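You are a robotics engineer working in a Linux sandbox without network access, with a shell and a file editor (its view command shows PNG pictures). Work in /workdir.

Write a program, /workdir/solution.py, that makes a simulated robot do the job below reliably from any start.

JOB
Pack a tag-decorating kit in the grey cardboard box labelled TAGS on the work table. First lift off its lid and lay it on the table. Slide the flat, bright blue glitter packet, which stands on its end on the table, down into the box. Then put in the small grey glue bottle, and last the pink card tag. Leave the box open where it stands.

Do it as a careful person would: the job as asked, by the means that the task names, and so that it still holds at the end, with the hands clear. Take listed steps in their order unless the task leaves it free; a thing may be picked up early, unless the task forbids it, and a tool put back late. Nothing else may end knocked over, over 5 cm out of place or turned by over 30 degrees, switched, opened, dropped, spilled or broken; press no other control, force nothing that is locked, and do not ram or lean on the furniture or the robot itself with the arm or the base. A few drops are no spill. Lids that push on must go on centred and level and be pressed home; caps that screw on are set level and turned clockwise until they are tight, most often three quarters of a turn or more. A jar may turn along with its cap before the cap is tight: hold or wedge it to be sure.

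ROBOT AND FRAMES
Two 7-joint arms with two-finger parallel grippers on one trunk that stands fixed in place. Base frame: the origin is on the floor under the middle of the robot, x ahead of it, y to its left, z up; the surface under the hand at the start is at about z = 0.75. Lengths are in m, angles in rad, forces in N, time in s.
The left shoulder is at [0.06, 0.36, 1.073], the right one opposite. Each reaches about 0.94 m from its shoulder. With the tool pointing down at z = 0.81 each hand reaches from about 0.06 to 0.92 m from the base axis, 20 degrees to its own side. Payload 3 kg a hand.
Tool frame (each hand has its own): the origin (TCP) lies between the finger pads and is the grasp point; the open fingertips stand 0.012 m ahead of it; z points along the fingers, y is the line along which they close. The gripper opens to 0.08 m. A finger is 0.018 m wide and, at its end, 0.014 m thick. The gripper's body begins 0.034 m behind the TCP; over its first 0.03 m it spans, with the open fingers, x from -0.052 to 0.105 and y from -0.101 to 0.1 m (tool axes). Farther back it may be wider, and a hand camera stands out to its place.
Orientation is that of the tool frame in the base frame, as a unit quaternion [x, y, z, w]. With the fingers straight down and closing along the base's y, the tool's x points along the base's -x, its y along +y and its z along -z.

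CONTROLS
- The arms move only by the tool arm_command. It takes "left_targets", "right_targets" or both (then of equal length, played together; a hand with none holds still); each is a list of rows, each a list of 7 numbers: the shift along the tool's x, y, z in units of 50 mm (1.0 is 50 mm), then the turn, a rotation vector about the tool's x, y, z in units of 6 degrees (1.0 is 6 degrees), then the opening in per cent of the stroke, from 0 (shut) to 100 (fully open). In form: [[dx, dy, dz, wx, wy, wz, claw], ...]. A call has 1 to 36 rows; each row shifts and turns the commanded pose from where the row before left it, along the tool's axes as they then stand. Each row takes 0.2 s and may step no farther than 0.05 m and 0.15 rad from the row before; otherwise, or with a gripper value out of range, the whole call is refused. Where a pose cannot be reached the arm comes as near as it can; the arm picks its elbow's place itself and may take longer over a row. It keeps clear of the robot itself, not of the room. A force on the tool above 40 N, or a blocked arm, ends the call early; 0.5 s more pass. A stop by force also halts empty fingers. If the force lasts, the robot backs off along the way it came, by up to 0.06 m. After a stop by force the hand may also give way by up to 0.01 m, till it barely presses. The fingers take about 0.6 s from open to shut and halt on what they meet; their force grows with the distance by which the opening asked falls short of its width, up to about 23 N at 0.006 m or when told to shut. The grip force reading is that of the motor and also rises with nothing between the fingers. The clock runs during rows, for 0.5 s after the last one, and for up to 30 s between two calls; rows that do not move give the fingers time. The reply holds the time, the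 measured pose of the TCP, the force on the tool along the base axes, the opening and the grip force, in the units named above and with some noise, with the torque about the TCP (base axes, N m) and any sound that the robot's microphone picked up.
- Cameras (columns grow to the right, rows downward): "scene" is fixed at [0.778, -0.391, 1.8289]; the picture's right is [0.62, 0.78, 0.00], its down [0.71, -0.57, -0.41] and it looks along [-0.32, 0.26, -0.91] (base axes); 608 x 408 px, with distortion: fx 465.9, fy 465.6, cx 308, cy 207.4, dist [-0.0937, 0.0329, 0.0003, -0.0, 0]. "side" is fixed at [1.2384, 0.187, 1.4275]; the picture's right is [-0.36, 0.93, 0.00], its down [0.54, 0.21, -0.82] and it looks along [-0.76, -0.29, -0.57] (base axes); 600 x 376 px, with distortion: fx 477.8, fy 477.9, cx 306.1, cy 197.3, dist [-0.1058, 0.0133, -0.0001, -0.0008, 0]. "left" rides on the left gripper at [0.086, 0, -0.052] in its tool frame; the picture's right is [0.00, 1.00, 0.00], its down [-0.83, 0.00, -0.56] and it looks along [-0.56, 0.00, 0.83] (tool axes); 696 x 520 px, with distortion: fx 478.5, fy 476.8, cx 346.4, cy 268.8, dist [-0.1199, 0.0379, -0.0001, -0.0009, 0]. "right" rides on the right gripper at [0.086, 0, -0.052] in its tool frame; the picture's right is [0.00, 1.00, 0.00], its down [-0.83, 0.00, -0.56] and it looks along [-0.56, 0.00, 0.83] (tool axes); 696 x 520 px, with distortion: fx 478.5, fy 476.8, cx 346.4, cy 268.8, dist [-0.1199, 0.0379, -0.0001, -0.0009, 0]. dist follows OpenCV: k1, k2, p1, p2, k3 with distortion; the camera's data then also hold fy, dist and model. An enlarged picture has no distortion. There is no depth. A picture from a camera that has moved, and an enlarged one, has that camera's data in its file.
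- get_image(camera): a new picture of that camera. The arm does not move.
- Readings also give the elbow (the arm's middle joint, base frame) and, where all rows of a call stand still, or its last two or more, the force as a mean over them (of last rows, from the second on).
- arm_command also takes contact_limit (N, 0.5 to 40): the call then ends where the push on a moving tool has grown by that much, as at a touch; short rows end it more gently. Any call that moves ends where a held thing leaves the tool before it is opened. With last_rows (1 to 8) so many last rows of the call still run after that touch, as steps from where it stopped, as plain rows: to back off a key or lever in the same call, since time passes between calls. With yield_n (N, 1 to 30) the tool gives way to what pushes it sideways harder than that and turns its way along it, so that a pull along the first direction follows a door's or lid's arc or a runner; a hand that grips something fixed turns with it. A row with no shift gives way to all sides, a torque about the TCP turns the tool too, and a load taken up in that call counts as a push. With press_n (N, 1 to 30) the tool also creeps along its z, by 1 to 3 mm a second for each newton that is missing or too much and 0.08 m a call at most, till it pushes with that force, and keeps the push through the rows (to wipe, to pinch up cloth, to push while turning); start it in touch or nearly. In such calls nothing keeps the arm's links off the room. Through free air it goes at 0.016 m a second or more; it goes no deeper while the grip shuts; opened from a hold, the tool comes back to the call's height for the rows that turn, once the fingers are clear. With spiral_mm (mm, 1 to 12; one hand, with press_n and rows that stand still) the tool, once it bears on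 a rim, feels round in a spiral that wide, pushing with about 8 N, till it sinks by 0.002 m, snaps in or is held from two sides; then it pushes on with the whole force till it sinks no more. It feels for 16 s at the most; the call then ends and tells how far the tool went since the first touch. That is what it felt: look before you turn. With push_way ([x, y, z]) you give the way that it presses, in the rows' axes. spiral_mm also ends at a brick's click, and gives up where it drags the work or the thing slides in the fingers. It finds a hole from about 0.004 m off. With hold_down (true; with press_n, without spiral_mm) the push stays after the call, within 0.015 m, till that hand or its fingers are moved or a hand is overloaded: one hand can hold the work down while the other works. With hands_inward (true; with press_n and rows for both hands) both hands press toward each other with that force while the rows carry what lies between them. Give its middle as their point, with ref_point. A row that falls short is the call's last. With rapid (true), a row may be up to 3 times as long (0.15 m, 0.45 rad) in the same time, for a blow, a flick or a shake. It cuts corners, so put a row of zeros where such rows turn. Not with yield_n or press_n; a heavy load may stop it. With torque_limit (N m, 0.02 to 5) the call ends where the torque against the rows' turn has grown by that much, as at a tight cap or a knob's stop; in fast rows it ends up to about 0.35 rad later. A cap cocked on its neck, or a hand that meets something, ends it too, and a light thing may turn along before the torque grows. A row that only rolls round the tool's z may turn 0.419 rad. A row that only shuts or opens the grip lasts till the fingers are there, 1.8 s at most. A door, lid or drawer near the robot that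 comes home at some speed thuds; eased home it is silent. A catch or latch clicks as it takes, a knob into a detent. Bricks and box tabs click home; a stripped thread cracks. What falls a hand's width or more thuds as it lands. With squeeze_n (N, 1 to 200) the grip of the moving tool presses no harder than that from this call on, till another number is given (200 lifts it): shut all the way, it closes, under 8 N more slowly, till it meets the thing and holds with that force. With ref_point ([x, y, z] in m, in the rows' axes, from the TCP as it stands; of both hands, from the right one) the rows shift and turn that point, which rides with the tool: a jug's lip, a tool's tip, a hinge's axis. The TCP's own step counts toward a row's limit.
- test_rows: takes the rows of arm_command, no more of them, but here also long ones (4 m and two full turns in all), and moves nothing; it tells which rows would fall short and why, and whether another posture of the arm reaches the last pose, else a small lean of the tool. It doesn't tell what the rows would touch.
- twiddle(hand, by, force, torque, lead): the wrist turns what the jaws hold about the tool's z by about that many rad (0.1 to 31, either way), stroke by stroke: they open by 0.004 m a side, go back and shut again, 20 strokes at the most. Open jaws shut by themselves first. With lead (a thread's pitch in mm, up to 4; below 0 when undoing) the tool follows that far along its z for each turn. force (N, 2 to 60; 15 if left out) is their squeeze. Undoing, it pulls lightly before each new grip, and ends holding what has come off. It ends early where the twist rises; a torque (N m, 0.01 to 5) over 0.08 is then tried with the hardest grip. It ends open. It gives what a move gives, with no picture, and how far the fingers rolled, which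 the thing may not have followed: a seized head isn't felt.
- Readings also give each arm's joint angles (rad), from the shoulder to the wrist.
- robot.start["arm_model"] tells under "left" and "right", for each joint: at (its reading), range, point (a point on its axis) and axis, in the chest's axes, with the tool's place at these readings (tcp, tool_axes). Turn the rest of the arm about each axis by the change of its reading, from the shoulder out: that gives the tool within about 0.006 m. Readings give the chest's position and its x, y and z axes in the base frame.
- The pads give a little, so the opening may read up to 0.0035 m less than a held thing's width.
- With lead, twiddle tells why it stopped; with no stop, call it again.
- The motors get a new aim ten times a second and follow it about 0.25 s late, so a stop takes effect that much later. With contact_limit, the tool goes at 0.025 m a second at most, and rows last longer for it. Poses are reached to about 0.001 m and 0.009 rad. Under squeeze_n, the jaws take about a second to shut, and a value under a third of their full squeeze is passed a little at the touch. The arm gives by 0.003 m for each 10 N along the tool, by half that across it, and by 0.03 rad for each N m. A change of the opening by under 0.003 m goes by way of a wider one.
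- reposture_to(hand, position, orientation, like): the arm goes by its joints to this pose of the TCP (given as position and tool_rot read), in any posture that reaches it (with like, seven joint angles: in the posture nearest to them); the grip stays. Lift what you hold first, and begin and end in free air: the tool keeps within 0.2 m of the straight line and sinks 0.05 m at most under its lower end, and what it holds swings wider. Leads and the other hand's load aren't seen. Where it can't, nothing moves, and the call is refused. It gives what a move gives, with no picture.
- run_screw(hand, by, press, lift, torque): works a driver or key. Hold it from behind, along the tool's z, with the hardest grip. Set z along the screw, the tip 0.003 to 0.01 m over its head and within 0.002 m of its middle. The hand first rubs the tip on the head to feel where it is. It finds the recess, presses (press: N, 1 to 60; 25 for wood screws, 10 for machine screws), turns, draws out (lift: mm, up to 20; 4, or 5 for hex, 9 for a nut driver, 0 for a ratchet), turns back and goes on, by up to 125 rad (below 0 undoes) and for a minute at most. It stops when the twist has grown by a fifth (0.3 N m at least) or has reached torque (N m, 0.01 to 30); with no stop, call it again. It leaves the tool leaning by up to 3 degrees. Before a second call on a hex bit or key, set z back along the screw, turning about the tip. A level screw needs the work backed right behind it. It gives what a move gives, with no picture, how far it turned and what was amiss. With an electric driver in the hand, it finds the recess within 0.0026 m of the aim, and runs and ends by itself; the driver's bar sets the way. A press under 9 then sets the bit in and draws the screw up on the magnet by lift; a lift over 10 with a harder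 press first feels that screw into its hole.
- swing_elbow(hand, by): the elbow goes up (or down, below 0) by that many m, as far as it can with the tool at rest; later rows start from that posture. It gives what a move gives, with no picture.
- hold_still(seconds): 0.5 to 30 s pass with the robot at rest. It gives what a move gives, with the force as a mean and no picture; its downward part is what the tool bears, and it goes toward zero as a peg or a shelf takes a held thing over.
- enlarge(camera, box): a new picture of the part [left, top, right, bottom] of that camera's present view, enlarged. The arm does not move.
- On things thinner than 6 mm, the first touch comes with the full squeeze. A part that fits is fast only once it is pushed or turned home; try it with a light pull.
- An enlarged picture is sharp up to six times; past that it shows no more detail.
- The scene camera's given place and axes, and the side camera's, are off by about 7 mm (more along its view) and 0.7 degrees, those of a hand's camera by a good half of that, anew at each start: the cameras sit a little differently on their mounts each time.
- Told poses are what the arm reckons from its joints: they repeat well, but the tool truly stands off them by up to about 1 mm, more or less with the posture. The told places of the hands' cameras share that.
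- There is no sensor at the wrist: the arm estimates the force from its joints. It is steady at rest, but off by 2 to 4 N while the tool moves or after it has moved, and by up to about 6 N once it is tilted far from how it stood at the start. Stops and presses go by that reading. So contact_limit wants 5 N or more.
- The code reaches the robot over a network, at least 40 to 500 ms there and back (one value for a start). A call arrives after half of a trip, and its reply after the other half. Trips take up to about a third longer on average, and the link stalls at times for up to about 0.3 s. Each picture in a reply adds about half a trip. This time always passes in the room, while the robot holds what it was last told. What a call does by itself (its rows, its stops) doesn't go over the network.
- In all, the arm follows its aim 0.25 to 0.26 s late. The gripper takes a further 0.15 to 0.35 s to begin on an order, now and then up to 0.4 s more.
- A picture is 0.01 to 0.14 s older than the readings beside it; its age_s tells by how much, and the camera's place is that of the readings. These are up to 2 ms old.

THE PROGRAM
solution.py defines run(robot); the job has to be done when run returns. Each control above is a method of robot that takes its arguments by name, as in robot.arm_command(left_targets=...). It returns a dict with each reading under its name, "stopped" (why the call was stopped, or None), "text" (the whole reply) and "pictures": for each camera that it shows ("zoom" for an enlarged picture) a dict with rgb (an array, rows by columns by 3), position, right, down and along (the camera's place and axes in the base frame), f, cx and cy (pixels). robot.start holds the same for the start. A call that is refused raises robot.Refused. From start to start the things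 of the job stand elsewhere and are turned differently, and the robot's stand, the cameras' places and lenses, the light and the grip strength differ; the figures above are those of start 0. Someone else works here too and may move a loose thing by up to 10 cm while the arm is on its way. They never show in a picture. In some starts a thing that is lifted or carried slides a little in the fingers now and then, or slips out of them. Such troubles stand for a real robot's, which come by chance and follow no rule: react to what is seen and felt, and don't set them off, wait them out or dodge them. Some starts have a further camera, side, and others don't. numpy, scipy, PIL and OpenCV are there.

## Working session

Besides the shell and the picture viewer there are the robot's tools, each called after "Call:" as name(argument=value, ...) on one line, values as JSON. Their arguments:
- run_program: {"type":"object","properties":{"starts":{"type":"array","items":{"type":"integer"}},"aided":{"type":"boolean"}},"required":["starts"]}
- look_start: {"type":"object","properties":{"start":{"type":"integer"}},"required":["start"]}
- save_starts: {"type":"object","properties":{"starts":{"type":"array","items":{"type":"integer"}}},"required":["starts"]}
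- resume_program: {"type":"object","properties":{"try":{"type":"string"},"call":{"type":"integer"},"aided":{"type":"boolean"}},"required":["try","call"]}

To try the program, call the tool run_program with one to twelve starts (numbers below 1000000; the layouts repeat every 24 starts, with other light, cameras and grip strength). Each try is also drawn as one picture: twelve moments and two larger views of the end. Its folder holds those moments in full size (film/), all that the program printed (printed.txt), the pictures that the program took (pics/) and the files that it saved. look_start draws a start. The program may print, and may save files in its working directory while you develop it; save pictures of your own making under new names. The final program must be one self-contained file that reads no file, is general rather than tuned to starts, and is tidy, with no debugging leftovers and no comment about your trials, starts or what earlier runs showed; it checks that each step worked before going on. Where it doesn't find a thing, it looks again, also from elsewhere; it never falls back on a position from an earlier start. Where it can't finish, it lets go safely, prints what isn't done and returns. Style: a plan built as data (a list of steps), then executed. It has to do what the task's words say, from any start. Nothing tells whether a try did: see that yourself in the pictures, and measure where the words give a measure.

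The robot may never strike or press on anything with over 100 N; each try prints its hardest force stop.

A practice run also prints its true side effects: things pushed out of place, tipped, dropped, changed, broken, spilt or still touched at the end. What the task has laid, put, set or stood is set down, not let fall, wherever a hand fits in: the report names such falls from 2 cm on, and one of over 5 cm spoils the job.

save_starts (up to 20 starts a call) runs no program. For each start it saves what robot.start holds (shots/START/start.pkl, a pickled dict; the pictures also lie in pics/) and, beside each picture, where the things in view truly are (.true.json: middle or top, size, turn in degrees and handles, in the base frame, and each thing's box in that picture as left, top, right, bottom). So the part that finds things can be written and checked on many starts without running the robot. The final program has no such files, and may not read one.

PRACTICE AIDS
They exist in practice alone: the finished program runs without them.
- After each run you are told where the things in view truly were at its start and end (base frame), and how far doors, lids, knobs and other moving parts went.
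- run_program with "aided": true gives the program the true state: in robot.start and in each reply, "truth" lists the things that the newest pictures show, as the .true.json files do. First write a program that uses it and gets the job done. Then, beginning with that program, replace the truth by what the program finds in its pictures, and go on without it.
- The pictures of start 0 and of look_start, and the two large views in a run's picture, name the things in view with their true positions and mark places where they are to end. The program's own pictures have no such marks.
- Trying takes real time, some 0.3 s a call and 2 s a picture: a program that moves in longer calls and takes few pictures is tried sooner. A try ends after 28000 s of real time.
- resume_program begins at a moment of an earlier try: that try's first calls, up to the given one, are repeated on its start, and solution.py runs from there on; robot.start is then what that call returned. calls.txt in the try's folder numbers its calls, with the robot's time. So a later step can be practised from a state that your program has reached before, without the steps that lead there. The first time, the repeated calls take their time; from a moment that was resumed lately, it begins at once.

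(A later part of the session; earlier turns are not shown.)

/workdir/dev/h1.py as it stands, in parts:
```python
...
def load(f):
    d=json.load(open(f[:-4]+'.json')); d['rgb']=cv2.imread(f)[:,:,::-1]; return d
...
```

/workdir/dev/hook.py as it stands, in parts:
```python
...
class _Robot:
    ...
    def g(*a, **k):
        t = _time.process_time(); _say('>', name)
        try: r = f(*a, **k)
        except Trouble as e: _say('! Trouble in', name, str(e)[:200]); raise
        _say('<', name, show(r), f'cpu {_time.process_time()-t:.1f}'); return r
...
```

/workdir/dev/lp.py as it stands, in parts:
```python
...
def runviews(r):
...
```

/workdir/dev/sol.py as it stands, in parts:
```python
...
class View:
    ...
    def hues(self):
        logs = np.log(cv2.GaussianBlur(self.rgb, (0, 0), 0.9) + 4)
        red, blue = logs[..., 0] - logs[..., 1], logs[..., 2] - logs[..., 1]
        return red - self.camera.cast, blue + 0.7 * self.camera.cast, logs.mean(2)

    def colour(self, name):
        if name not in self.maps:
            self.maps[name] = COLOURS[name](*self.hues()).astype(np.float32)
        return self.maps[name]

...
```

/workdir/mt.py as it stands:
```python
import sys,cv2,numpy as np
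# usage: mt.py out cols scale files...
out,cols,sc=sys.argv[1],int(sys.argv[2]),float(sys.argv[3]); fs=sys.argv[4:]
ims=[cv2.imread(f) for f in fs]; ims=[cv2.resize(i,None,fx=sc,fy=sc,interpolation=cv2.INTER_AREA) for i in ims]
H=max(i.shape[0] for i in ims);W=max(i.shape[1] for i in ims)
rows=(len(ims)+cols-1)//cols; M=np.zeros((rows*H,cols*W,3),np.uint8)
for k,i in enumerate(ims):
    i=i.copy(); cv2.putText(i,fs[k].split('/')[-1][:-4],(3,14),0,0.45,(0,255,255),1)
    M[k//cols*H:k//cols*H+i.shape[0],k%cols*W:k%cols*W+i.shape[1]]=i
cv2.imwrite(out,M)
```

Call:
run_program(starts=[168,169,170,171,172,173,174,175], aided=false)

```text
start 168: the program ran to its end; ended at 455 s after 182 calls; force stops 0; side effects: none; picture: runs/038_start168/film.png
truly, at the start (base frame, m): grey tag box lid middle [0.552, -0.053, 0.882], turned -132.0 degrees; work table top [0.78, -0.05, 0.75], turned -90.0 degrees; blue glitter pack middle [0.443, -0.561, 0.806], turned 105.0 degrees; small glue bottle middle [0.589, 0.207, 0.792], turned 44.0 degrees; pink card tag middle [0.585, 0.109, 0.75], turned 146.0 degrees; wooden paste brush middle [0.7, 0.16, 0.758], turned -88.0 degrees; grey tag box middle [0.552, -0.053, 0.82], turned -132.0 degrees; paste dish middle [0.78, 0.24, 0.762], turned -90.0 degrees; bone folder middle [0.71, 0.351, 0.756], turned -82.0 degrees
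truly, at the end (base frame, m): grey tag box lid middle [0.48, 0.279, 0.761], turned -120.0 degrees; work table top [0.78, -0.05, 0.75], turned -90.0 degrees; blue glitter pack middle [0.563, -0.036, 0.81], turned -41.0 degrees; small glue bottle middle [0.543, -0.089, 0.796], turned 20.0 degrees; pink card tag middle [0.528, -0.083, 0.803], turned 49.0 degrees; blue glued book block middle [0.503, 0.61, 0.786], turned 3.0 degrees; punch lever middle [0.736, -0.65, 0.844], turned to -0.0 degrees (shut 0.0, open 13.0); rust glued book block middle [0.5, 0.61, 0.762], turned 0.0 degrees; rubber stamp middle [0.655, 0.545, 0.789], turned -90.0 degrees; teal painted board middle [0.5, -0.71, 0.751], turned -86.0 degrees; index card middle [0.635, 0.65, 0.75], turned -90.0 degrees
truly, parts that move: punch lever turns from 0 (shut) to 13 (open) degrees: -0 at the start, -0 to -0 on the way, -0 at the end; wide green page turns from 156 (shut) to 15 (open) degrees: 15 at the start, 15 to 15 on the way, 15 at the end; pink and orange flap turns from 0 (shut) to 180 (open) degrees: 0 at the start, 0 to 0 on the way, 0 at the end; punch pin slides from 0 (shut) to 9 (open) mm: 0 at the start, 0 to 0 on the way, 0 at the end; green fold-out flap turns from 0 (shut) to 180 (open) degrees: 0 at the start, 0 to 0 on the way, 0 at the end; narrow green page turns from 159 (shut) to 18 (open) degrees: 159 at the start, 159 to 159 on the way, 159 at the end; left table drawer slides from 0 (shut) to 320 (open) mm: 0 at the start, 0 to 0 on the way, 0 at the end
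5 done;  calls 182 sim 455.1 real 492 MB 274

start 169: the program ran to its end; ended at 427 s after 165 calls; force stops 0; side effects: none; picture: runs/038_start169/film.png
truly, at the start (base frame, m): grey tag box lid middle [0.579, -0.214, 0.882], turned 94.0 degrees; work table top [0.83, -0.05, 0.75], turned -90.0 degrees; blue glitter pack middle [0.471, -0.244, 0.806], turned -162.0 degrees; small glue bottle middle [0.61, 0.142, 0.792], turned -10.0 degrees; pink card tag middle [0.626, 0.309, 0.75], turned -32.0 degrees; grey tag box middle [0.579, -0.214, 0.82], turned 94.0 degrees
truly, at the end (base frame, m): grey tag box lid middle [0.529, 0.079, 0.761], turned 135.0 degrees; work table top [0.83, -0.05, 0.75], turned -90.0 degrees; blue glitter pack middle [0.578, -0.193, 0.81], turned -177.0 degrees; small glue bottle middle [0.6, -0.245, 0.796], turned -30.0 degrees; pink card tag middle [0.585, -0.249, 0.803], turned -87.0 degrees; blue glued book block middle [0.553, 0.61, 0.786], turned 3.0 degrees; rust glued book block middle [0.55, 0.61, 0.762], turned 0.0 degrees; teal painted board middle [0.55, -0.71, 0.751], turned -86.0 degrees; punch lever middle [0.786, -0.65, 0.844], turned to -0.0 degrees (shut 0.0, open 13.0); rubber stamp middle [0.705, 0.545, 0.789], turned -90.0 degrees
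truly, parts that move: punch lever turns from 0 (shut) to 13 (open) degrees: -0 at the start, -0 to -0 on the way, -0 at the end; pink and orange flap turns from 0 (shut) to 180 (open) degrees: 0 at the start, 0 to 0 on the way, 0 at the end; rust orange flap turns from 0 (shut) to 180 (open) degrees: 0 at the start, 0 to 0 on the way, 0 at the end; dark page turns from 164 (shut) to 23 (open) degrees: 163.5 at the start, 163.5 to 163.5 on the way, 163.5 at the end; left table drawer slides from 0 (shut) to 320 (open) mm: 0 at the start, 0 to 0 on the way, 0 at the end
5 done;  calls 165 sim 426.8 real 433 MB 274

start 170: the program ran to its end; ended at 757 s after 327 calls; force stops 0; side effects: none; picture: runs/038_start170/film.png
truly, at the start (base frame, m): grey tag box lid middle [0.635, 0.015, 0.882], turned -96.0 degrees; work table top [0.83, -0.1, 0.75], turned -90.0 degrees; blue glitter pack middle [0.571, -0.33, 0.806], turned -86.0 degrees; small glue bottle middle [0.441, -0.199, 0.792], turned -150.0 degrees; pink card tag middle [0.491, 0.068, 0.75], turned -52.0 degrees; grey tag box middle [0.635, 0.015, 0.82], turned -96.0 degrees; wooden paste brush middle [0.75, 0.11, 0.758], turned -88.0 degrees
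truly, at the end (base frame, m): grey tag box lid middle [0.529, 0.26, 0.761], turned -120.0 degrees; work table top [0.83, -0.1, 0.75], turned -90.0 degrees; blue glitter pack middle [0.635, -0.005, 0.81], turned 174.0 degrees; grey box top [0.635, 0.015, 0.754], turned -96.0 degrees; small glue bottle middle [0.659, 0.046, 0.796], turned -140.0 degrees; pink card tag middle [0.644, 0.05, 0.803], turned -96.0 degrees; blue glued book block middle [0.553, 0.56, 0.786], turned 3.0 degrees; rust glued book block middle [0.55, 0.56, 0.762], turned 0.0 degrees; punch lever middle [0.786, -0.7, 0.844], turned to -0.0 degrees (shut 0.0, open 13.0)
truly, parts that move: punch lever turns from 0 (shut) to 13 (open) degrees: -0 at the start, -0 to -0 on the way, -0 at the end; narrow green page turns from 159 (shut) to 18 (open) degrees: 159 at the start, 159 to 159 on the way, 159 at the end; wide green page turns from 156 (shut) to 15 (open) degrees: 15 at the start, 15 to 15 on the way, 15 at the end; journal front cover turns from 90 (shut) to 0 (open) degrees: 88.7 at the start, 88.7 to 88.7 on the way, 88.7 at the end; magenta doily page turns from 155 (shut) to 13 (open) degrees: 13.3 at the start, 13.3 to 13.3 on the way, 13.3 at the end
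5 done; Trouble: stopped in row 6 (right hand): the held thing left the tool; the commanded pose is now the measured o | Trouble: stopped in row 5 (left hand): the held thing left the tool; the commanded pose is now the measured on | Trouble: stopped in row 5 (left hand): the held thing left the tool; the commanded pose is now the measured on | Trouble: stopped in row 10 (left hand): the held thing left the tool; the commanded pose is now the measured o calls 327 sim 757.1 real 781 MB 274

start 171: the program ran to its end; ended at 358 s after 148 calls; force stops 0; side effects: none; picture: runs/038_start171/film.png
truly, at the start (base frame, m): grey tag box lid middle [0.509, -0.17, 0.882], turned -39.0 degrees; work table top [0.83, -0.05, 0.75], turned -90.0 degrees; blue glitter pack middle [0.604, -0.345, 0.806], turned -166.0 degrees; small glue bottle middle [0.472, -0.026, 0.792], turned 91.0 degrees; pink card tag middle [0.47, 0.144, 0.75], turned -84.0 degrees; grey tag box middle [0.509, -0.17, 0.82], turned -39.0 degrees; wooden paste brush middle [0.75, 0.16, 0.758], turned -88.0 degrees; beige card tag middle [0.75, -0.49, 0.75], turned -90.0 degrees
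truly, at the end (base frame, m): grey tag box lid middle [0.591, 0.299, 0.761], turned -105.0 degrees; work table top [0.83, -0.05, 0.75], turned -90.0 degrees; blue glitter pack middle [0.494, -0.156, 0.81], turned -129.0 degrees; grey box top [0.509, -0.17, 0.754], turned -39.0 degrees; small glue bottle middle [0.545, -0.177, 0.796], turned 10.0 degrees; pink card tag middle [0.522, -0.208, 0.802], turned -39.0 degrees; blue glued book block middle [0.553, 0.61, 0.786], turned 3.0 degrees; rust glued book block middle [0.55, 0.61, 0.762], turned 0.0 degrees; teal painted board middle [0.55, -0.71, 0.751], turned -86.0 degrees; punch lever middle [0.786, -0.65, 0.844], turned to -0.0 degrees (shut 0.0, open 13.0); rubber stamp middle [0.705, 0.545, 0.789], turned -90.0 degrees
truly, parts that move: punch lever turns from 0 (shut) to 13 (open) degrees: -0 at the start, -0 to -0 on the way, -0 at the end; journal front cover turns from 90 (shut) to 0 (open) degrees: 88.7 at the start, 88.7 to 88.7 on the way, 88.7 at the end; cream journal page turns from 89 (shut) to 5 (open) degrees: 88.9 at the start, 88.9 to 88.9 on the way, 88.9 at the end; lilac journal page turns from 89 (shut) to 7 (open) degrees: 89.2 at the start, 89.2 to 89.2 on the way, 89.2 at the end; left table drawer slides from 0 (shut) to 320 (open) mm: 0 at the start, 0 to 0 on the way, 0 at the end
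5 done;  calls 148 sim 358.2 real 382 MB 274

start 172: the program ran to its end; ended at 374 s after 172 calls; force stops 0; side effects: none; picture: runs/038_start172/film.png
truly, at the start (base frame, m): grey tag box lid middle [0.57, -0.245, 0.882], turned -133.0 degrees; work table top [0.83, -0.05, 0.75], turned -90.0 degrees; blue glitter pack middle [0.45, -0.265, 0.806], turned 91.0 degrees; small glue bottle middle [0.516, -0.055, 0.792], turned -157.0 degrees; pink card tag middle [0.625, 0.166, 0.75], turned -28.0 degrees; grey tag box middle [0.57, -0.245, 0.82], turned -133.0 degrees; wooden paste brush middle [0.75, 0.16, 0.758], turned -88.0 degrees; beige card tag middle [0.75, -0.49, 0.75], turned -90.0 degrees
truly, at the end (base frame, m): grey tag box lid middle [0.529, 0.32, 0.761], turned -180.0 degrees; work table top [0.83, -0.05, 0.75], turned -90.0 degrees; blue glitter pack middle [0.586, -0.23, 0.81], turned -44.0 degrees; small glue bottle middle [0.535, -0.257, 0.796], turned -48.0 degrees; pink card tag middle [0.545, -0.268, 0.803], turned -134.0 degrees; blue glued book block middle [0.553, 0.61, 0.786], turned 3.0 degrees; rust glued book block middle [0.55, 0.61, 0.762], turned 0.0 degrees; teal painted board middle [0.55, -0.71, 0.751], turned -86.0 degrees; punch lever middle [0.786, -0.65, 0.844], turned to -0.0 degrees (shut 0.0, open 13.0); rubber stamp middle [0.705, 0.545, 0.789], turned -90.0 degrees
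truly, parts that move: punch lever turns from 0 (shut) to 13 (open) degrees: -0 at the start, -0 to -0 on the way, -0 at the end; wide green page turns from 156 (shut) to 15 (open) degrees: 15 at the start, 15 to 15 on the way, 15 at the end; punch pin slides from 0 (shut) to 9 (open) mm: 0 at the start, 0 to 0 on the way, 0 at the end; left table drawer slides from 0 (shut) to 320 (open) mm: 0 at the start, 0 to 0 on the way, 0 at the end
5 done;  calls 172 sim 373.7 real 428 MB 274

start 173: the program ran to its end; ended at 381 s after 162 calls; force stops 0; side effects: none; picture: runs/038_start173/film.png
truly, at the start (base frame, m): grey tag box lid middle [0.493, -0.083, 0.882], turned -160.0 degrees; work table top [0.83, -0.05, 0.75], turned -90.0 degrees; blue glitter pack middle [0.633, -0.278, 0.806], turned -122.0 degrees; small glue bottle middle [0.654, 0.082, 0.792], turned 65.0 degrees; pink card tag middle [0.463, 0.251, 0.75], turned 9.0 degrees; grey tag box middle [0.493, -0.083, 0.82], turned -160.0 degrees
truly, at the end (base frame, m): grey tag box lid middle [0.611, 0.297, 0.761], turned 135.0 degrees; work table top [0.83, -0.05, 0.75], turned -90.0 degrees; blue glitter pack middle [0.472, -0.09, 0.81], turned -70.0 degrees; grey box top [0.492, -0.084, 0.754], turned -160.0 degrees; small glue bottle middle [0.53, -0.09, 0.796], turned 23.0 degrees; pink card tag middle [0.519, -0.051, 0.801], turned -160.0 degrees; blue glued book block middle [0.553, 0.61, 0.786], turned 3.0 degrees; rust glued book block middle [0.55, 0.61, 0.762], turned 0.0 degrees; teal painted board middle [0.55, -0.71, 0.751], turned -86.0 degrees; punch lever middle [0.786, -0.65, 0.844], turned to -0.0 degrees (shut 0.0, open 13.0); rubber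 stamp middle [0.705, 0.545, 0.789], turned -90.0 degrees
truly, parts that move: punch lever turns from 0 (shut) to 13 (open) degrees: -0 at the start, -0 to -0 on the way, -0 at the end; wide green page turns from 156 (shut) to 15 (open) degrees: 15 at the start, 15 to 15 on the way, 15 at the end; magenta doily page turns from 155 (shut) to 13 (open) degrees: 13.3 at the start, 13.3 to 13.3 on the way, 13.3 at the end; narrow green page turns from 159 (shut) to 18 (open) degrees: 159 at the start, 159 to 159 on the way, 159 at the end; left table drawer slides from 0 (shut) to 320 (open) mm: 0 at the start, 0 to 0 on the way, 0 at the end
5 done;  calls 162 sim 380.7 real 420 MB 274

start 174: the program ran to its end; ended at 505 s after 215 calls; force stops 0; side effects: none; picture: runs/038_start174/film.png
truly, at the start (base frame, m): grey tag box lid middle [0.501, -0.105, 0.882], turned -105.0 degrees; work table top [0.83, -0.1, 0.75], turned -90.0 degrees; blue glitter pack middle [0.467, -0.246, 0.806], turned 46.0 degrees; small glue bottle middle [0.519, 0.216, 0.792], turned 29.0 degrees; pink card tag middle [0.563, 0.022, 0.75], turned 105.0 degrees; grey tag box middle [0.501, -0.105, 0.82], turned -105.0 degrees; bone folder middle [0.76, 0.301, 0.756], turned -82.0 degrees; wooden paste brush middle [0.75, 0.11, 0.758], turned -88.0 degrees; paste dish middle [0.83, 0.19, 0.762], turned -90.0 degrees; ink pad middle [0.85, 0.34, 0.76], turned -87.0 degrees; red flat brush middle [0.764, -0.11, 0.758], turned -86.0 degrees; rubber stamp middle [0.705, 0.495, 0.789], turned -90.0 degrees
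truly, at the end (base frame, m): grey tag box lid middle [0.631, 0.221, 0.761], turned -105.0 degrees; work table top [0.83, -0.1, 0.75], turned -90.0 degrees; blue glitter pack middle [0.496, -0.126, 0.81], turned -15.0 degrees; grey box top [0.501, -0.105, 0.754], turned -105.0 degrees; small glue bottle middle [0.526, -0.078, 0.796], turned 27.0 degrees; pink card tag middle [0.489, -0.063, 0.802], turned 75.0 degrees; blue glued book block middle [0.553, 0.56, 0.786], turned 3.0 degrees; rust glued book block middle [0.55, 0.56, 0.762], turned 0.0 degrees; punch lever middle [0.786, -0.7, 0.844], turned to -0.0 degrees (shut 0.0, open 13.0)
truly, parts that move: punch lever turns from 0 (shut) to 13 (open) degrees: -0 at the start, -0 to -0 on the way, -0 at the end; journal front cover turns from 90 (shut) to 0 (open) degrees: 88.7 at the start, 88.7 to 88.7 on the way, 88.7 at the end; cream journal page turns from 89 (shut) to 5 (open) degrees: 88.9 at the start, 88.9 to 88.9 on the way, 88.9 at the end; left table drawer slides from 0 (shut) to 320 (open) mm: 0 at the start, 0 to 0 on the way, 0 at the end
5 done; Trouble: stopped in row 13 (right hand): the held thing left the tool; the commanded pose is now the measured  calls 215 sim 505.1 real 522 MB 274

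start 175: the program ran to its end; ended at 1164 s after 449 calls; force stops 0; side effects: none; picture: runs/038_start175/film.png
truly, at the start (base frame, m): grey tag box lid middle [0.577, -0.128, 0.882], turned 59.0 degrees; work table top [0.88, -0.05, 0.75], turned -90.0 degrees; blue glitter pack middle [0.71, -0.402, 0.806], turned -9.0 degrees; small glue bottle middle [0.589, 0.126, 0.792], turned -148.0 degrees; pink card tag middle [0.622, 0.258, 0.75], turned -142.0 degrees; grey tag box middle [0.577, -0.128, 0.82], turned 59.0 degrees; wooden paste brush middle [0.8, 0.16, 0.758], turned -88.0 degrees; bone folder middle [0.81, 0.351, 0.756], turned -82.0 degrees
truly, at the end (base frame, m): grey tag box lid middle [0.719, -0.103, 0.761], turned 90.0 degrees; work table top [0.88, -0.05, 0.75], turned -90.0 degrees; blue glitter pack middle [0.589, -0.112, 0.81], turned 149.0 degrees; small glue bottle middle [0.662, 0.437, 0.792], turned 160.0 degrees; pink card tag middle [0.622, 0.258, 0.75], turned -142.0 degrees; blue glued book block middle [0.603, 0.61, 0.786], turned 3.0 degrees; rust glued book block middle [0.6, 0.61, 0.762], turned 0.0 degrees; teal painted board middle [0.6, -0.71, 0.751], turned -86.0 degrees
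truly, parts that move: punch lever turns from 0 (shut) to 13 (open) degrees: -0 at the start, -0 to -0 on the way, -0 at the end; punch pin slides from 0 (shut) to 9 (open) mm: 0 at the start, 0 to 0 on the way, 0 at the end; rust orange flap turns from 0 (shut) to 180 (open) degrees: 0 at the start, 0 to 0 on the way, 0 at the end; narrow green page turns from 159 (shut) to 18 (open) degrees: 159 at the start, 159 to 159 on the way, 159 at the end; red orange flap turns from 0 (shut) to 180 (open) degrees: 0 at the start, 0 to 0 on the way, 0 at the end; pink and orange flap turns from 0 (shut) to 180 (open) degrees: 0 at the start, 0 to 0 on the way, 0 at the end; dark page turns from 164 (shut) to 23 (open) degrees: 163.5 at the start, 163.5 to 163.5 on the way, 163.5 at the end; journal front cover turns from 90 (shut) to 0 (open) degrees: 88.7 at the start, 88.7 to 88.7 on the way, 88.7 at the end
3 done; Trouble: the glue bottle does not line up with the box | Trouble: the glue bottle does not line up with the box | Trouble: the left hand fell short of its goal | Trouble: the glue bottle does not line up with the box | Trouble: the glue bottle does not line up with the box | Trouble: the glue bottle does not line up with the box | Trouble: the glue bottle does not line up with the box | Not done: put the glue bottle into the box; put the card tag into the box calls 449 sim 1163.5 real 1232 MB 274
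```

```bash
cd /workdir && cat lg.sh; grep -n "inside glitter" runs/038_start175/log.txt | head -2; awk '/inside glitter/{f=1} f' runs/038_start175/log.txt | head -70 | cut -c1-230; ls runs/038_start175 | head -50
```

```text
#!/bin/bash
# lg.sh run from-pattern n : log without plain moves
sed -n "/$2/,\$p" runs/$1/log.txt | grep -v "^\[.*\]   [lr] \[.*op [0-9.]* q\[[^]]*\] *\({[^}]*}\)\? *$" | grep -v "follow box True\|^\[.*\] [<>] \|! Trouble" | sed 's/; the commanded pose.*//; s/TRUE \(.*\) TRUE.*/T \1/' | cut -c1-170 | head -${3:-40}
90:[ 160.9 c75] inside glitter packet True 7719  
[ 160.9 c75] inside glitter packet True 7719  
[ 165.2 c76]   r [ 499.7 -600.1 1170. ] [ 0.1  0.2 -0. ] err [-0.3 -0.1  0. ] 0.3 F [-0.1 -0.9  0. ] op 0.0797 q[ 0.2 -0.7 -0.2]   
[ 169.2 c77]   l [586.  127.5 985. ] [-23.8  20.2   0.1] err [ 0.   0.2 -1.2] 0.3 F [-1.8 -0.1  0.2] op 0.08 q[ 0.7 -0.3  0.1]   
[ 169.2 c78] follow glue bottle True m0.97 s1.00 [589.2 125.7 792.5] x-7.6 up1.0 moved 1.3 
[ 169.2 c78] > fetch
[ 172.3 c80]   l [589.  126.  919.7] [-22.6   0.1   0. ] err [-0.2  0.3 -0.3] 0.1 F [-1.4 -0.4  1.5] op 0.046 q[ 0.7 -0.2  0.1]   
[ 174.7 c81]   l [589.1 126.1 878.1] [-22.6   0.2   0. ] err [-0.1  0.4 -0.9] 0.2 F [-1.   0.5  0.4] op 0.046 q[ 0.7 -0.3  0.2] {'contact_limit': 12}  
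[ 174.7 c82] follow glue bottle True m1.00 s1.00 [589.2 125.9 792.5] x-8.0 up1.0 moved 0.2 
[ 175.9 c83]   l [588.8 126.1 879.2] [-23.1   0.2   0. ] err [-0.4  0.5 -0.5] 0.4 F [-2.2  0.8  0.4] op 0.046 q[ 0.7 -0.3  0.2]   
[ 179.2 c84]   l [589.3 126.1 837.4] [-23.1   0.2   0. ] err [ 0.2  0.4 -0.2] 0.3 F [-1.5 -1.   1.4] op 0.046 q[ 0.7 -0.2  0.2] {'contact_limit': 8}  
[ 180.8 c85]   l [589.3 126.1 837.5] [-23.1   0.2   0. ] err [ 0.2  0.4 -0.1] 0.3 F [-1.4 -1.4  0.7] op 0.014 q[ 0.7 -0.2  0.2]   
[ 182.4 c86]   l [588.7 125.6 867.3] [-23.1   0.2   0. ] err [-0.5 -0.2 -0.2] 0.2 F [-2.7  0.  -1.3] op 0.014 q[ 0.7 -0.2  0.2]   
[ 184.4 c87]   l [ 600.2  125.6 1030.3] [-23.1   0.   -0. ] err [-0.4 -0.2  0.3] 0.0 F [-2.3  0.3  0.9] op 0.014 q[ 0.7 -0.3  0.1]   
[ 184.4 c87] < fetch left cpu 0.5
[ 184.4 c87] > stow
[ 187.8 c88]   l [ 543.2 -148.   991.8] [-31.3  -0.1  -0.1] err [-1.2 -0.3 -0.2] 0.2 F [-2.4 -1.3 -0.3] op 0.014 q[ 0.9 -0.1  0.1]   
[ 187.8 c89] load glue bottle True m0.95 s0.63 in hand [-0.  -0.1 44.4] lean [0. 0.] world [ 543.3 -148.   947.4] 
[ 187.8 c89] follow box False m0.46 s0.88 [ 576.9 -128.7  820. ] x58.8 up1.0 moved 0.0 
[ 193.7 c90]   l [ 499.5  599.9 1169.4] [ 0.  -0.1  0.2] err [-0.5 -0.1 -0.6] 0.3 F [0.4 1.8 0.1] op 0.014 q[ 0.4 -0.8 -0.2]   
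[ 197.4 c91]   r [ 573.1 -130.3 1013.9] [24.  20.   0.2] err [0.6 0.4 0.2] 0.2 F [-0.8  0.4  0.1] op 0.0797 q[ 0.6 -0.2  0.1]   
[ 197.4 c92] follow box True m0.80 s1.00 [ 577.1 -128.8  820. ] x58.7 up1.0 moved 0.2 
[ 201.6 c93]   r [ 499.4 -599.5 1169.2] [ 0.1 -0.  -0. ] err [-0.6  0.5 -0.8] 0.1 F [ 0.1  0.  -0.8] op 0.0797 q[ 0.2 -0.7 -0.2]   
[ 208.2 c94]   l [ 544.1 -148.2  991.5] [-31.4   0.   -0.1] err [-0.6 -0.6 -0.4] 0.2 F [-1.8  0.1  0.1] op 0.014 q[ 0.9 -0.1  0.1]   
[ 208.2 c95] load glue bottle True m0.97 s0.63 in hand [-0.  -0.1 44.6] lean [0. 0.] world [ 544.1 -148.2  946.9] 
[ 208.2 c95] follow box False m0.49 s0.88 [ 577.1 -128.8  820. ] x58.7 up1.0 moved 0.0 
[ 214.1 c96]   l [ 497.8  599.5 1169.4] [ 0.   0.1 -0.1] err [-2.2 -0.5 -0.6] 0.2 F [-2.2  1.2 -0.2] op 0.014 q[ 0.4 -0.8 -0.2]   
[ 218.1 c97]   r [ 573.7 -130.2 1014.2] [24.  19.8  0. ] err [1.  0.5 0.5] 0.2 F [-1.1  0.4  0. ] op 0.0797 q[ 0.6 -0.2  0.1]   
[ 218.1 c98] follow box True m0.83 s1.00 [ 577.5 -128.4  820. ] x58.8 up1.0 moved 0.5 
[ 222.1 c99]   r [ 499.4 -600.2 1169.9] [-0.2 -0.1 -0. ] err [-0.6 -0.2 -0.1] 0.3 F [-0.4 -0.2 -0.6] op 0.0797 q[ 0.2 -0.7 -0.2]   
[ 228.7 c100]   l [ 547.5 -147.3  992.1] [-31.1  -0.3  -0.1] err [ 2.5 -0.1  0. ] 0.4 F [-0.2  1.  -0.3] op 0.014 q[ 0.9 -0.1  0.1]   
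[ 228.7 c101] load glue bottle True m0.96 s0.63 in hand [-0.  -0.2 44.6] lean [0. 0.] world [ 547.7 -147.5  947.5] 
[ 228.7 c101] follow box False m0.53 s0.88 [ 577.5 -128.4  820. ] x58.8 up1.0 moved 0.0 
[ 234.6 c102]   l [ 497.6  600.4 1169.7] [-0.1 -0.   0.1] err [-2.4  0.4 -0.3] 0.2 F [-1.4 -0.2 -0.7] op 0.014 q[ 0.4 -0.8 -0.2]   
[ 238.5 c103]   r [ 573.1 -129.8 1013.8] [24.2 19.9 -0. ] err [0.  0.6 0.1] 0.1 F [-0.7 -0.4 -0.1] op 0.0797 q[ 0.6 -0.3  0.1]   
[ 238.5 c104] follow box True m0.81 s1.00 [ 577.5 -128.8  820. ] x58.8 up1.0 moved 0.4 
[ 242.5 c105]   r [ 499.6 -600.2 1169.3] [-0.2 -0.1 -0. ] err [-0.4 -0.2 -0.7] 0.3 F [0.  0.4 0.1] op 0.0797 q[ 0.2 -0.7 -0.2]   
[ 249.1 c106]   l [ 548.4 -148.3  992.1] [-30.9  -0.1  -0. ] err [ 3.3 -0.8 -0. ] 0.4 F [-1.5  0.2  0.4] op 0.014 q[ 0.9 -0.1  0.1]   
[ 249.1 c107] load glue bottle True m0.97 s0.63 in hand [ 0.  -0.2 45. ] lean [-0.  0.] world [ 548.4 -148.5  947.1] 
[ 249.1 c107] follow box False m0.46 s0.88 [ 577.5 -128.8  820. ] x58.8 up1.0 moved 0.0 
[ 254.9 c108]   l [ 497.4  600.8 1169.8] [-0.  -0.3 -0.1] err [-2.6  0.8 -0.2] 0.4 F [-1.9  0.8  0.7] op 0.014 q[ 0.4 -0.8 -0.2]   
[ 258.8 c109]   r [ 572.9 -130.1 1014.4] [24. 20. -0.] err [-0.2  0.6  0.7] 0.1 F [-1.  -0.1  0.7] op 0.0797 q[ 0.6 -0.2  0.1]   
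[ 258.8 c110] follow box True m0.80 s1.00 [ 577.2 -128.6  820. ] x58.7 up1.0 moved 0.3 
[ 262.7 c111]   r [ 499.7 -600.9 1169.5] [-0.  -0.2 -0.1] err [-0.3 -0.9 -0.5] 0.3 F [-0.7 -0.4 -0.7] op 0.0797 q[ 0.2 -0.7 -0.2]   
[ 269.3 c112]   l [ 547.8 -147.9  991.7] [-31.   -0.3  -0.1] err [ 3.  -0.6 -0.8] 0.5 F [-1.8  0.2 -0.5] op 0.014 q[ 0.9 -0.1  0.1]   
[ 269.3 c113] load glue bottle True m0.95 s0.63 in hand [ 0.  -0.2 44.5] lean [-0.  0.] world [ 547.9 -148.1  947.2] 
[ 269.3 c113] follow box False m0.47 s0.88 [ 577.2 -128.6  820. ] x58.7 up1.0 moved 0.0 
[ 275.2 c114]   l [ 497.7  600.4 1170.7] [ 0.1 -0.1  0. ] err [-2.3  0.4  0.7] 0.2 F [-1.1 -0.6  0. ] op 0.014 q[ 0.4 -0.8 -0.2]   
[ 279.1 c115]   r [ 572.7 -130.5 1013.4] [24.  20.1  0.2] err [-0.1  0.1 -0.3] 0.2 F [-0.7  0.   0.8] op 0.0797 q[ 0.6 -0.2  0.1]   
[ 279.1 c116] follow box True m0.80 s1.00 [ 577.4 -128.6  820. ] x58.8 up1.0 moved 0.2 
[ 283.1 c117]   r [ 499.9 -600.4 1169.1] [ 0.  -0.   0.1] err [-0.1 -0.4 -0.9] 0.1 F [-0.7  0.3 -0.6] op 0.0797 q[ 0.2 -0.7 -0.2]   
[ 289.7 c118]   l [ 547.9 -147.2  991.7] [-31.   -0.2  -0.2] err [ 2.9  0.1 -0.3] 0.4 F [-1.8 -0.3 -0.3] op 0.014 q[ 0.9 -0.1  0.1]   
[ 289.7 c119] load glue bottle True m0.99 s0.63 in hand [ 0.  -0.3 44.7] lean [-0.  0.] world [ 548.  -147.4  947. ] 
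[ 289.7 c119] follow box False m0.48 s0.88 [ 577.4 -128.6  820. ] x58.8 up1.0 moved 0.0 
[ 295.5 c120]   l [ 497.9  599.5 1170.4] [ 0.2 -0.2 -0.2] err [-2.1 -0.5  0.4] 0.4 F [-1.8  0.6 -0.5] op 0.014 q[ 0.4 -0.8 -0.2]   
[ 299.3 c121]   r [ 572.8 -129.8 1014.2] [24.2 20.1 -0.3] err [-0.2  0.8  0.5] 0.3 F [-1.1  0.9 -0.6] op 0.0797 q[ 0.6 -0.2  0.1]   
[ 299.3 c122] follow box True m0.80 s1.00 [ 577.4 -128.5  820. ] x58.8 up1.0 moved 0.1 
[ 299.3 c122] ! Trouble in stow the glue bottle does not line up with the box
[ 299.3 c122] TROUBLE the glue bottle does not line up with the box
[ 299.3 c122] > set_down
[ 303.4 c123]   r [ 500.6 -600.7 1169.7] [0.2 0.  0.1] err [ 0.6 -0.7 -0.3] 0.3 F [-1.4 -0.2 -0.3] op 0.0797 q[ 0.2 -0.7 -0.2]   
[ 308.6 c125]   l [663.6 437.1 919.7] [-89.8  -0.1  -0.1] err [ 1.4 -0.  -0.3] 0.2 F [-2.4 -0.3 -1.2] op 0.014 q[ 0.5 -0.7  0.4]   
[ 311.1 c126]   l [662.9 437.2 877. ] [-89.8  -0.1  -0.2] err [ 0.7  0.1 -0.2] 0.3 F [-1.1  0.3  0.4] op 0.014 q[ 0.5 -0.6  0.4] {'contact_limit': 12}  
[ 311.1 c127] load glue bottle True m1.00 s0.63 in hand [-0.  -0.2 44.3] lean [0. 0.] world [662.9 437.1 832.7] 
[ 312.7 c128]   l [662.9 437.3 852.1] [-89.8  -0.1  -0.2] err [0.8 0.2 0.3] 0.3 F [-0.8 -0.3  1.2] op 0.014 q[ 0.4 -0.6  0.5]   
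[ 314.7 c129]   l [663.1 437.2 837.4] [-89.8  -0.1  -0.2] err [0.8 0.  4.9] 0.2 F [-0.9 -0.4  0.1] op 0.014 q[ 0.4 -0.6  0.5] {'contact_limit': 5} stopped in row 6 (left hand): touch [0.27, -0.03, -0.03]
[ 316.1 c130]   l [663.  437.2 837.4] [-89.8  -0.1  -0.1] err [-0.1  0.   0. ] 0.2 F [-0.8 -0.6  0.7] op 0.0361 q[ 0.4 -0.6  0.5]   
[ 318.3 c131]   l [662.4 437.  907.1] [-89.8  -0.1  -0.1] err [-0.4 -0.3 -0.3] 0.1 F [-1.1 -1.   0.1] op 0.0361 q[ 0.5 -0.6  0.4]   
[ 318.3 c131] < set_down  cpu 0.3
[ 320.5 c132]   l [ 662.7  436.9 1030.5] [-89.8  -0.1  -0.2] err [-0.  -0.3  0.5] 0.1 F [-1.6  0.2  0.1] op 0.0361 q[ 0.5 -0.7  0.2]   
[ 325.5 c133]   l [657.6 436.6 986.1] [ 7.1 20.2 -0.1] err [ 0.5  0.1 -0.1] 0.3 F [ 0.3 -0.1  1. ] op 0.0798 q[ 0.6 -0.9  0.4]   
calls.txt
dbg_048_weak_packet.jpg
dbg_067_load_packet.jpg
dbg_089_load_bottle.jpg
dbg_089_weak_box.jpg
dbg_095_load_bottle.jpg
dbg_095_weak_box.jpg
dbg_101_load_bottle.jpg
dbg_101_weak_box.jpg
dbg_107_load_bottle.jpg
dbg_107_weak_box.jpg
dbg_113_load_bottle.jpg
dbg_113_weak_box.jpg
dbg_119_load_bottle.jpg
dbg_119_weak_box.jpg
dbg_127_load_bottle.jpg
dbg_147_load_bottle.jpg
dbg_147_weak_box.jpg
dbg_150_weak_box.jpg
dbg_153_load_bottle.jpg
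dbg_153_weak_box.jpg
dbg_156_weak_box.jpg
dbg_159_load_bottle.jpg
dbg_159_weak_box.jpg
dbg_162_weak_box.jpg
dbg_165_load_bottle.jpg
dbg_165_weak_box.jpg
dbg_171_load_bottle.jpg
dbg_171_weak_box.jpg
dbg_177_load_bottle.jpg
dbg_177_weak_box.jpg
dbg_185_load_bottle.jpg
dbg_209_load_bottle.jpg
dbg_230_load_bottle.jpg
dbg_230_weak_box.jpg
dbg_236_load_bottle.jpg
dbg_236_weak_box.jpg
dbg_242_load_bottle.jpg
dbg_242_weak_box.jpg
dbg_248_load_bottle.jpg
dbg_248_weak_box.jpg
dbg_254_load_bottle.jpg
dbg_254_weak_box.jpg
dbg_260_load_bottle.jpg
dbg_260_weak_box.jpg
dbg_268_load_bottle.jpg
dbg_288_load_bottle.jpg
dbg_288_weak_box.jpg
dbg_294_load_bottle.jpg
dbg_294_weak_box.jpg
```

View /workdir/runs/038_start175/film.png

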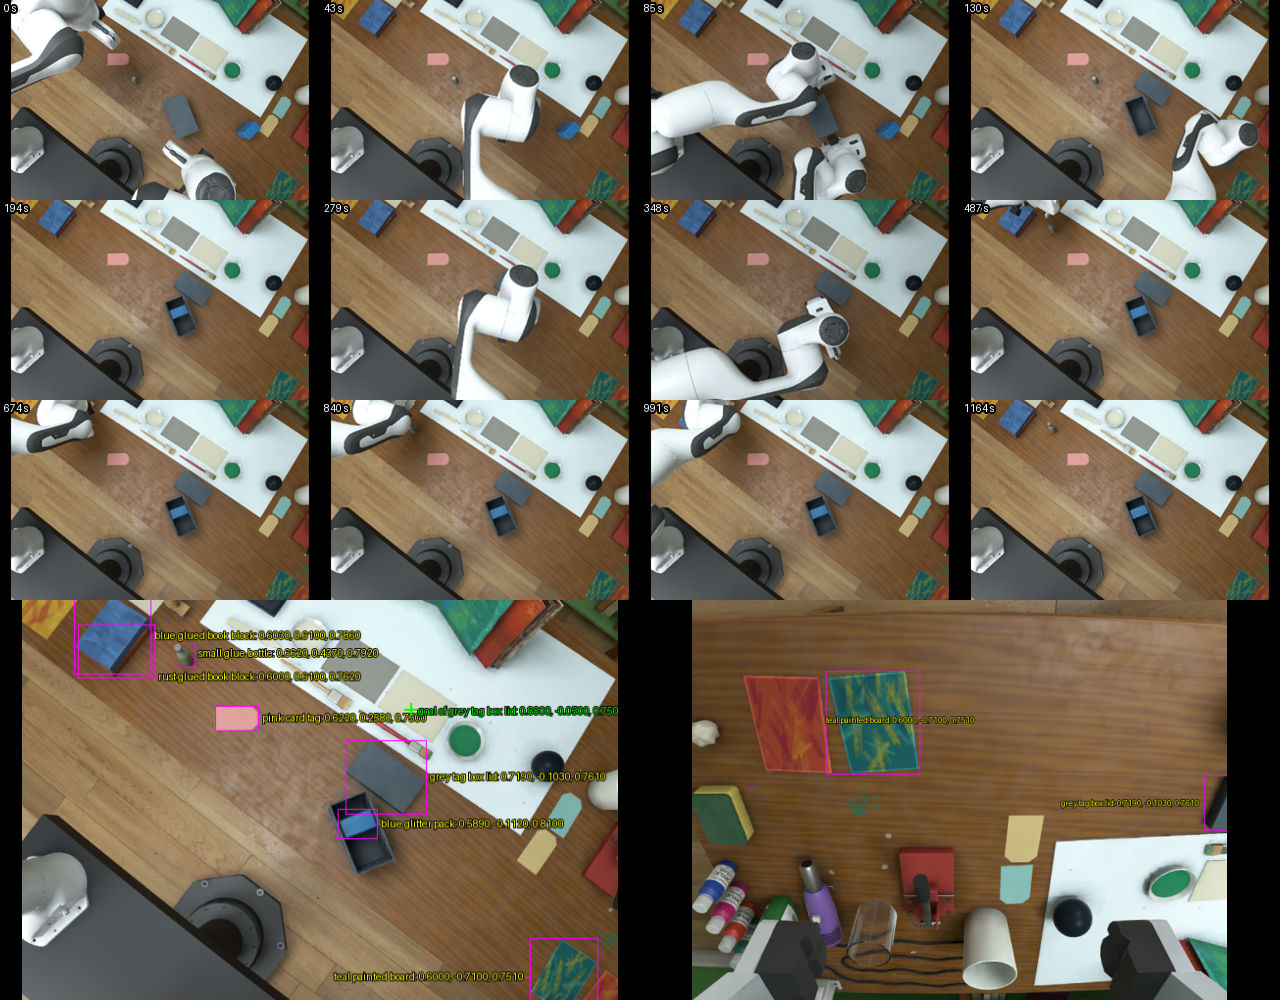

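```bash
cd /workdir && python3 mt.py pics/a.png 2 1.0 runs/038_start175/dbg_089_weak_box.jpg runs/038_start175/dbg_150_weak_box.jpg
```

```text
(no output)
```

View /workdir/pics/a.png

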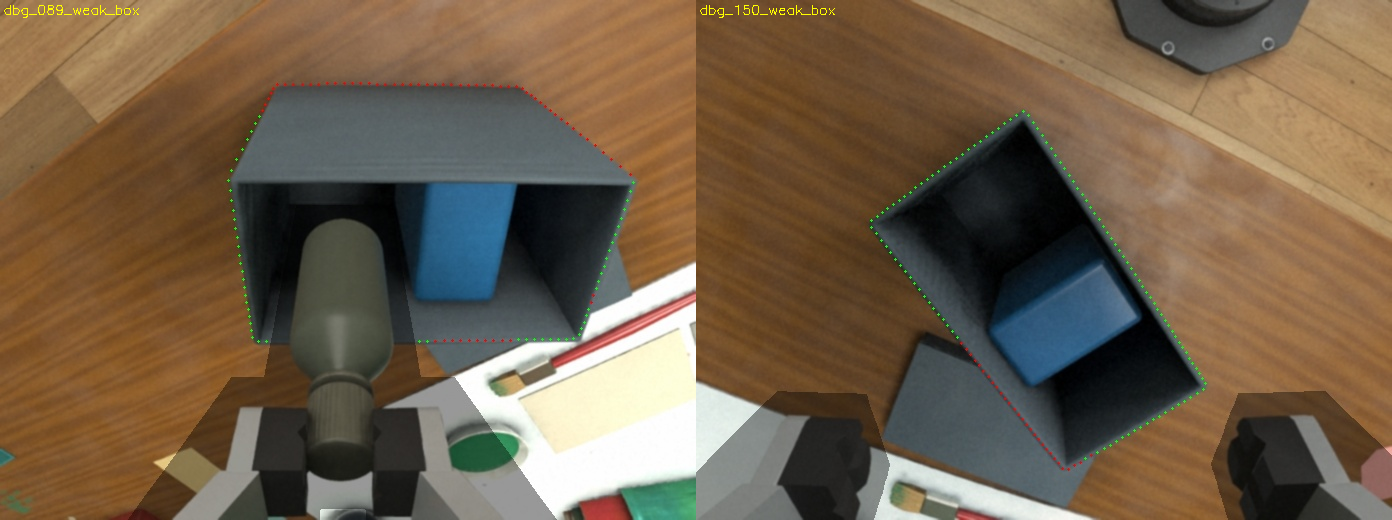

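```bash
cd /workdir && ls runs/038_start175/pics | head -30 | tr '\n' ' '; cat dev/lp.py; grep -n "edge" runs/038_start175/log.txt | head -3; python3 - <<'E'
import numpy as np,glob
print(np.load(glob.glob('/workdir/runs/038_start175/in_*')[0])['cast'])
E
sed -n 85,92p runs/038_start175/calls.txt | cut -c1-150
```

```text
000_left.json 000_left.png 000_right.json 000_right.png 000_scene.json 000_scene.png 000_side.json 000_side.png 002_left.json 002_left.png 003_right.json 003_right.png 006_left.json 006_left.png 007_right.json 007_right.png 011_left.json 011_left.png 014_left.json 014_left.png 016_left.json 016_left.png 020_right.json 020_right.png 023_right.json 023_right.png 025_right.json 025_right.png 028_right.json 028_right.png import sys,json,glob,re,cv2,numpy as np
sys.path.insert(0,'/workdir/dev'); import sol; from sol import *
np.set_printoptions(precision=1,suppress=True,linewidth=200)
def pic(f):
    d=json.load(open(f[:-4]+'.json')); d['rgb']=cv2.imread(f)[:,:,::-1].copy(); return d
def runviews(r):
    cams={h:Camera() for h in HANDS}; fs=[f for f in sorted(glob.glob(f'/workdir/runs/{r}/pics/*.png')) if '/000_' not in f]
    V=[View(pic(f),cams[f[:-4].split('_')[-1]]) for f in fs]
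    for v,f in zip(V,fs): v.name=f.split('/')[-1][:-4]
    for h in HANDS: learn_cast(cams[h],[v for v in V[:4] if v.camera is cams[h]])
    l=[l for l in open(f'/workdir/runs/{r}/log.txt') if '] edge ' in l]
    if l:
        for h,m in zip(HANDS,re.findall(r'array\(\[(.*?)\]\)',l[0])): cams[h].mount=np.array(m.split(','),float)/1000
    return V,cams
26:[  67.6 c31] edge 0.4600000000000002 -0.25 [array([ 1. ,  0. , -5.7,  0.8,  4.6, -0.4]), array([-1.6, -1.5,  1.4, -3.6,  3.3,  1.5])]
-0.008412393637829356
85 180.8 s arm_command
86 182.4 s arm_command
87 184.4 s arm_command
88 187.8 s arm_command
89 187.9 s get_image
90 193.7 s arm_command
91 197.4 s arm_command
92 197.5 s get_image
```

```bash
cd /workdir && cat > dev/t_175.py <<'E'
exec(open('/workdir/dev/lp.py').read())
V,c=runviews('038_start175'); print([v.name for v in V][18:26], [x.cast for x in c.values()])
v=[v for v in V if v.name.startswith('089')][0]
r,b,l=v.hues(); g=v.colour('grey')
np.set_printoptions(precision=2)
for x,ys in ((400,range(76,130,4)),):
    for y in ys: print(x,y,v.rgb[y,x].round(),f"{r[y,x]:.2f} {b[y,x]:.2f} {l[y,x]:.2f} {g[y,x]:.2f}")
cv2.imwrite('pics/a.png',np.hstack([v.rgb[:,:,::-1],np.dstack([g*255]*3)]).astype('u1'))
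E
python3 dev/t_175.py
```

```text
['060_left', '061_right', '071_right', '073_right', '078_right', '086_right', '096_right', '099_left'] [-0.007951663186152777, -0.008412393637829356]Traceback (most recent call last):
  File "/workdir/dev/t_175.py", line 3, in <module>
    v=[v for v in V if v.name.startswith('089')][0]
      ~~~~~~~~~~~~~~~~~~~~~~~~~~~~~~~~~~~~~~~~~~^^^
IndexError: list index out of range
```

View /workdir/pics/a.png

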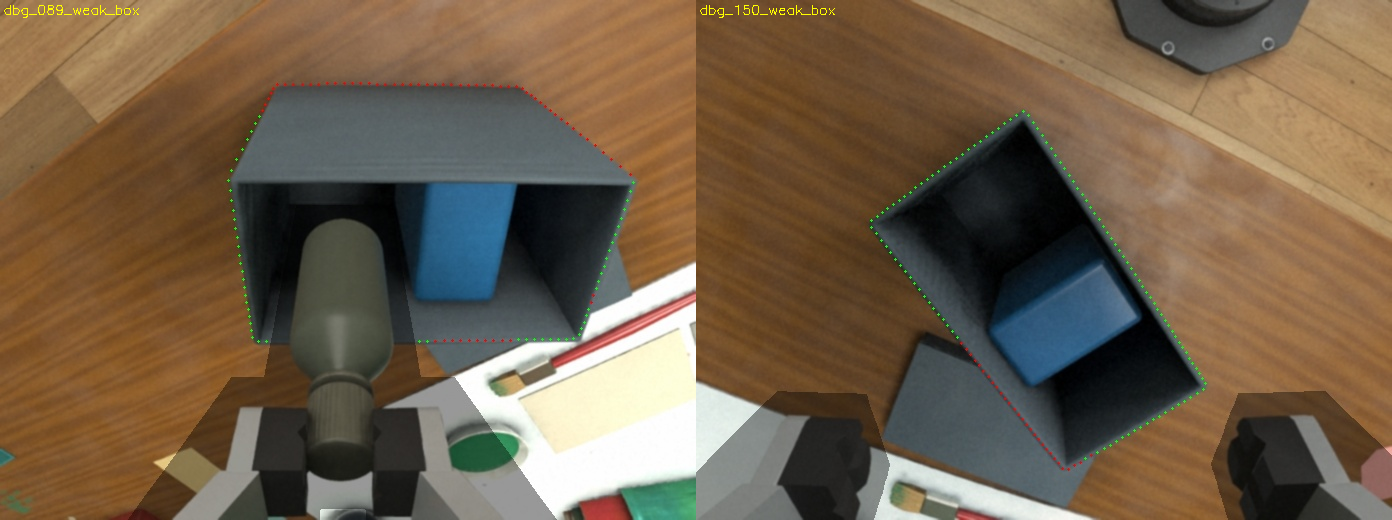

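```bash
cd /workdir && sed -i "s/v=\[v for v in V if v.name.startswith('089')\]\[0\]/v=V[27]; print(v.name)/" dev/t_175.py && python3 dev/t_175.py
```

```text
['060_left', '061_right', '071_right', '073_right', '078_right', '086_right', '096_right', '099_left'] [-0.007951663186152777, -0.008412393637829356]
112_left
400 76 [120.  95.  75.] 0.23 -0.24 4.59 0.00
400 80 [115.  90.  69.] 0.24 -0.25 4.54 0.00
400 84 [104.  85.  70.] 0.20 -0.19 4.47 0.00
400 88 [72. 71. 69.] 0.02 -0.04 4.31 0.00
400 92 [79. 81. 80.] -0.01 -0.02 4.42 0.00
400 96 [81. 84. 83.] -0.03 -0.02 4.47 0.00
400 100 [84. 89. 89.] -0.05 -0.01 4.51 0.21
400 104 [84. 92. 91.] -0.07 -0.02 4.54 0.25
400 108 [90. 97. 98.] -0.06 0.00 4.59 0.22
400 112 [89. 95. 98.] -0.06 0.02 4.59 0.37
400 116 [89. 97. 97.] -0.07 -0.00 4.59 0.33
400 120 [ 89.  98. 100.] -0.09 0.01 4.60 0.60
400 124 [ 92. 101. 103.] -0.08 0.01 4.63 0.52
400 128 [ 89.  98. 102.] -0.09 0.02 4.61 0.68
```

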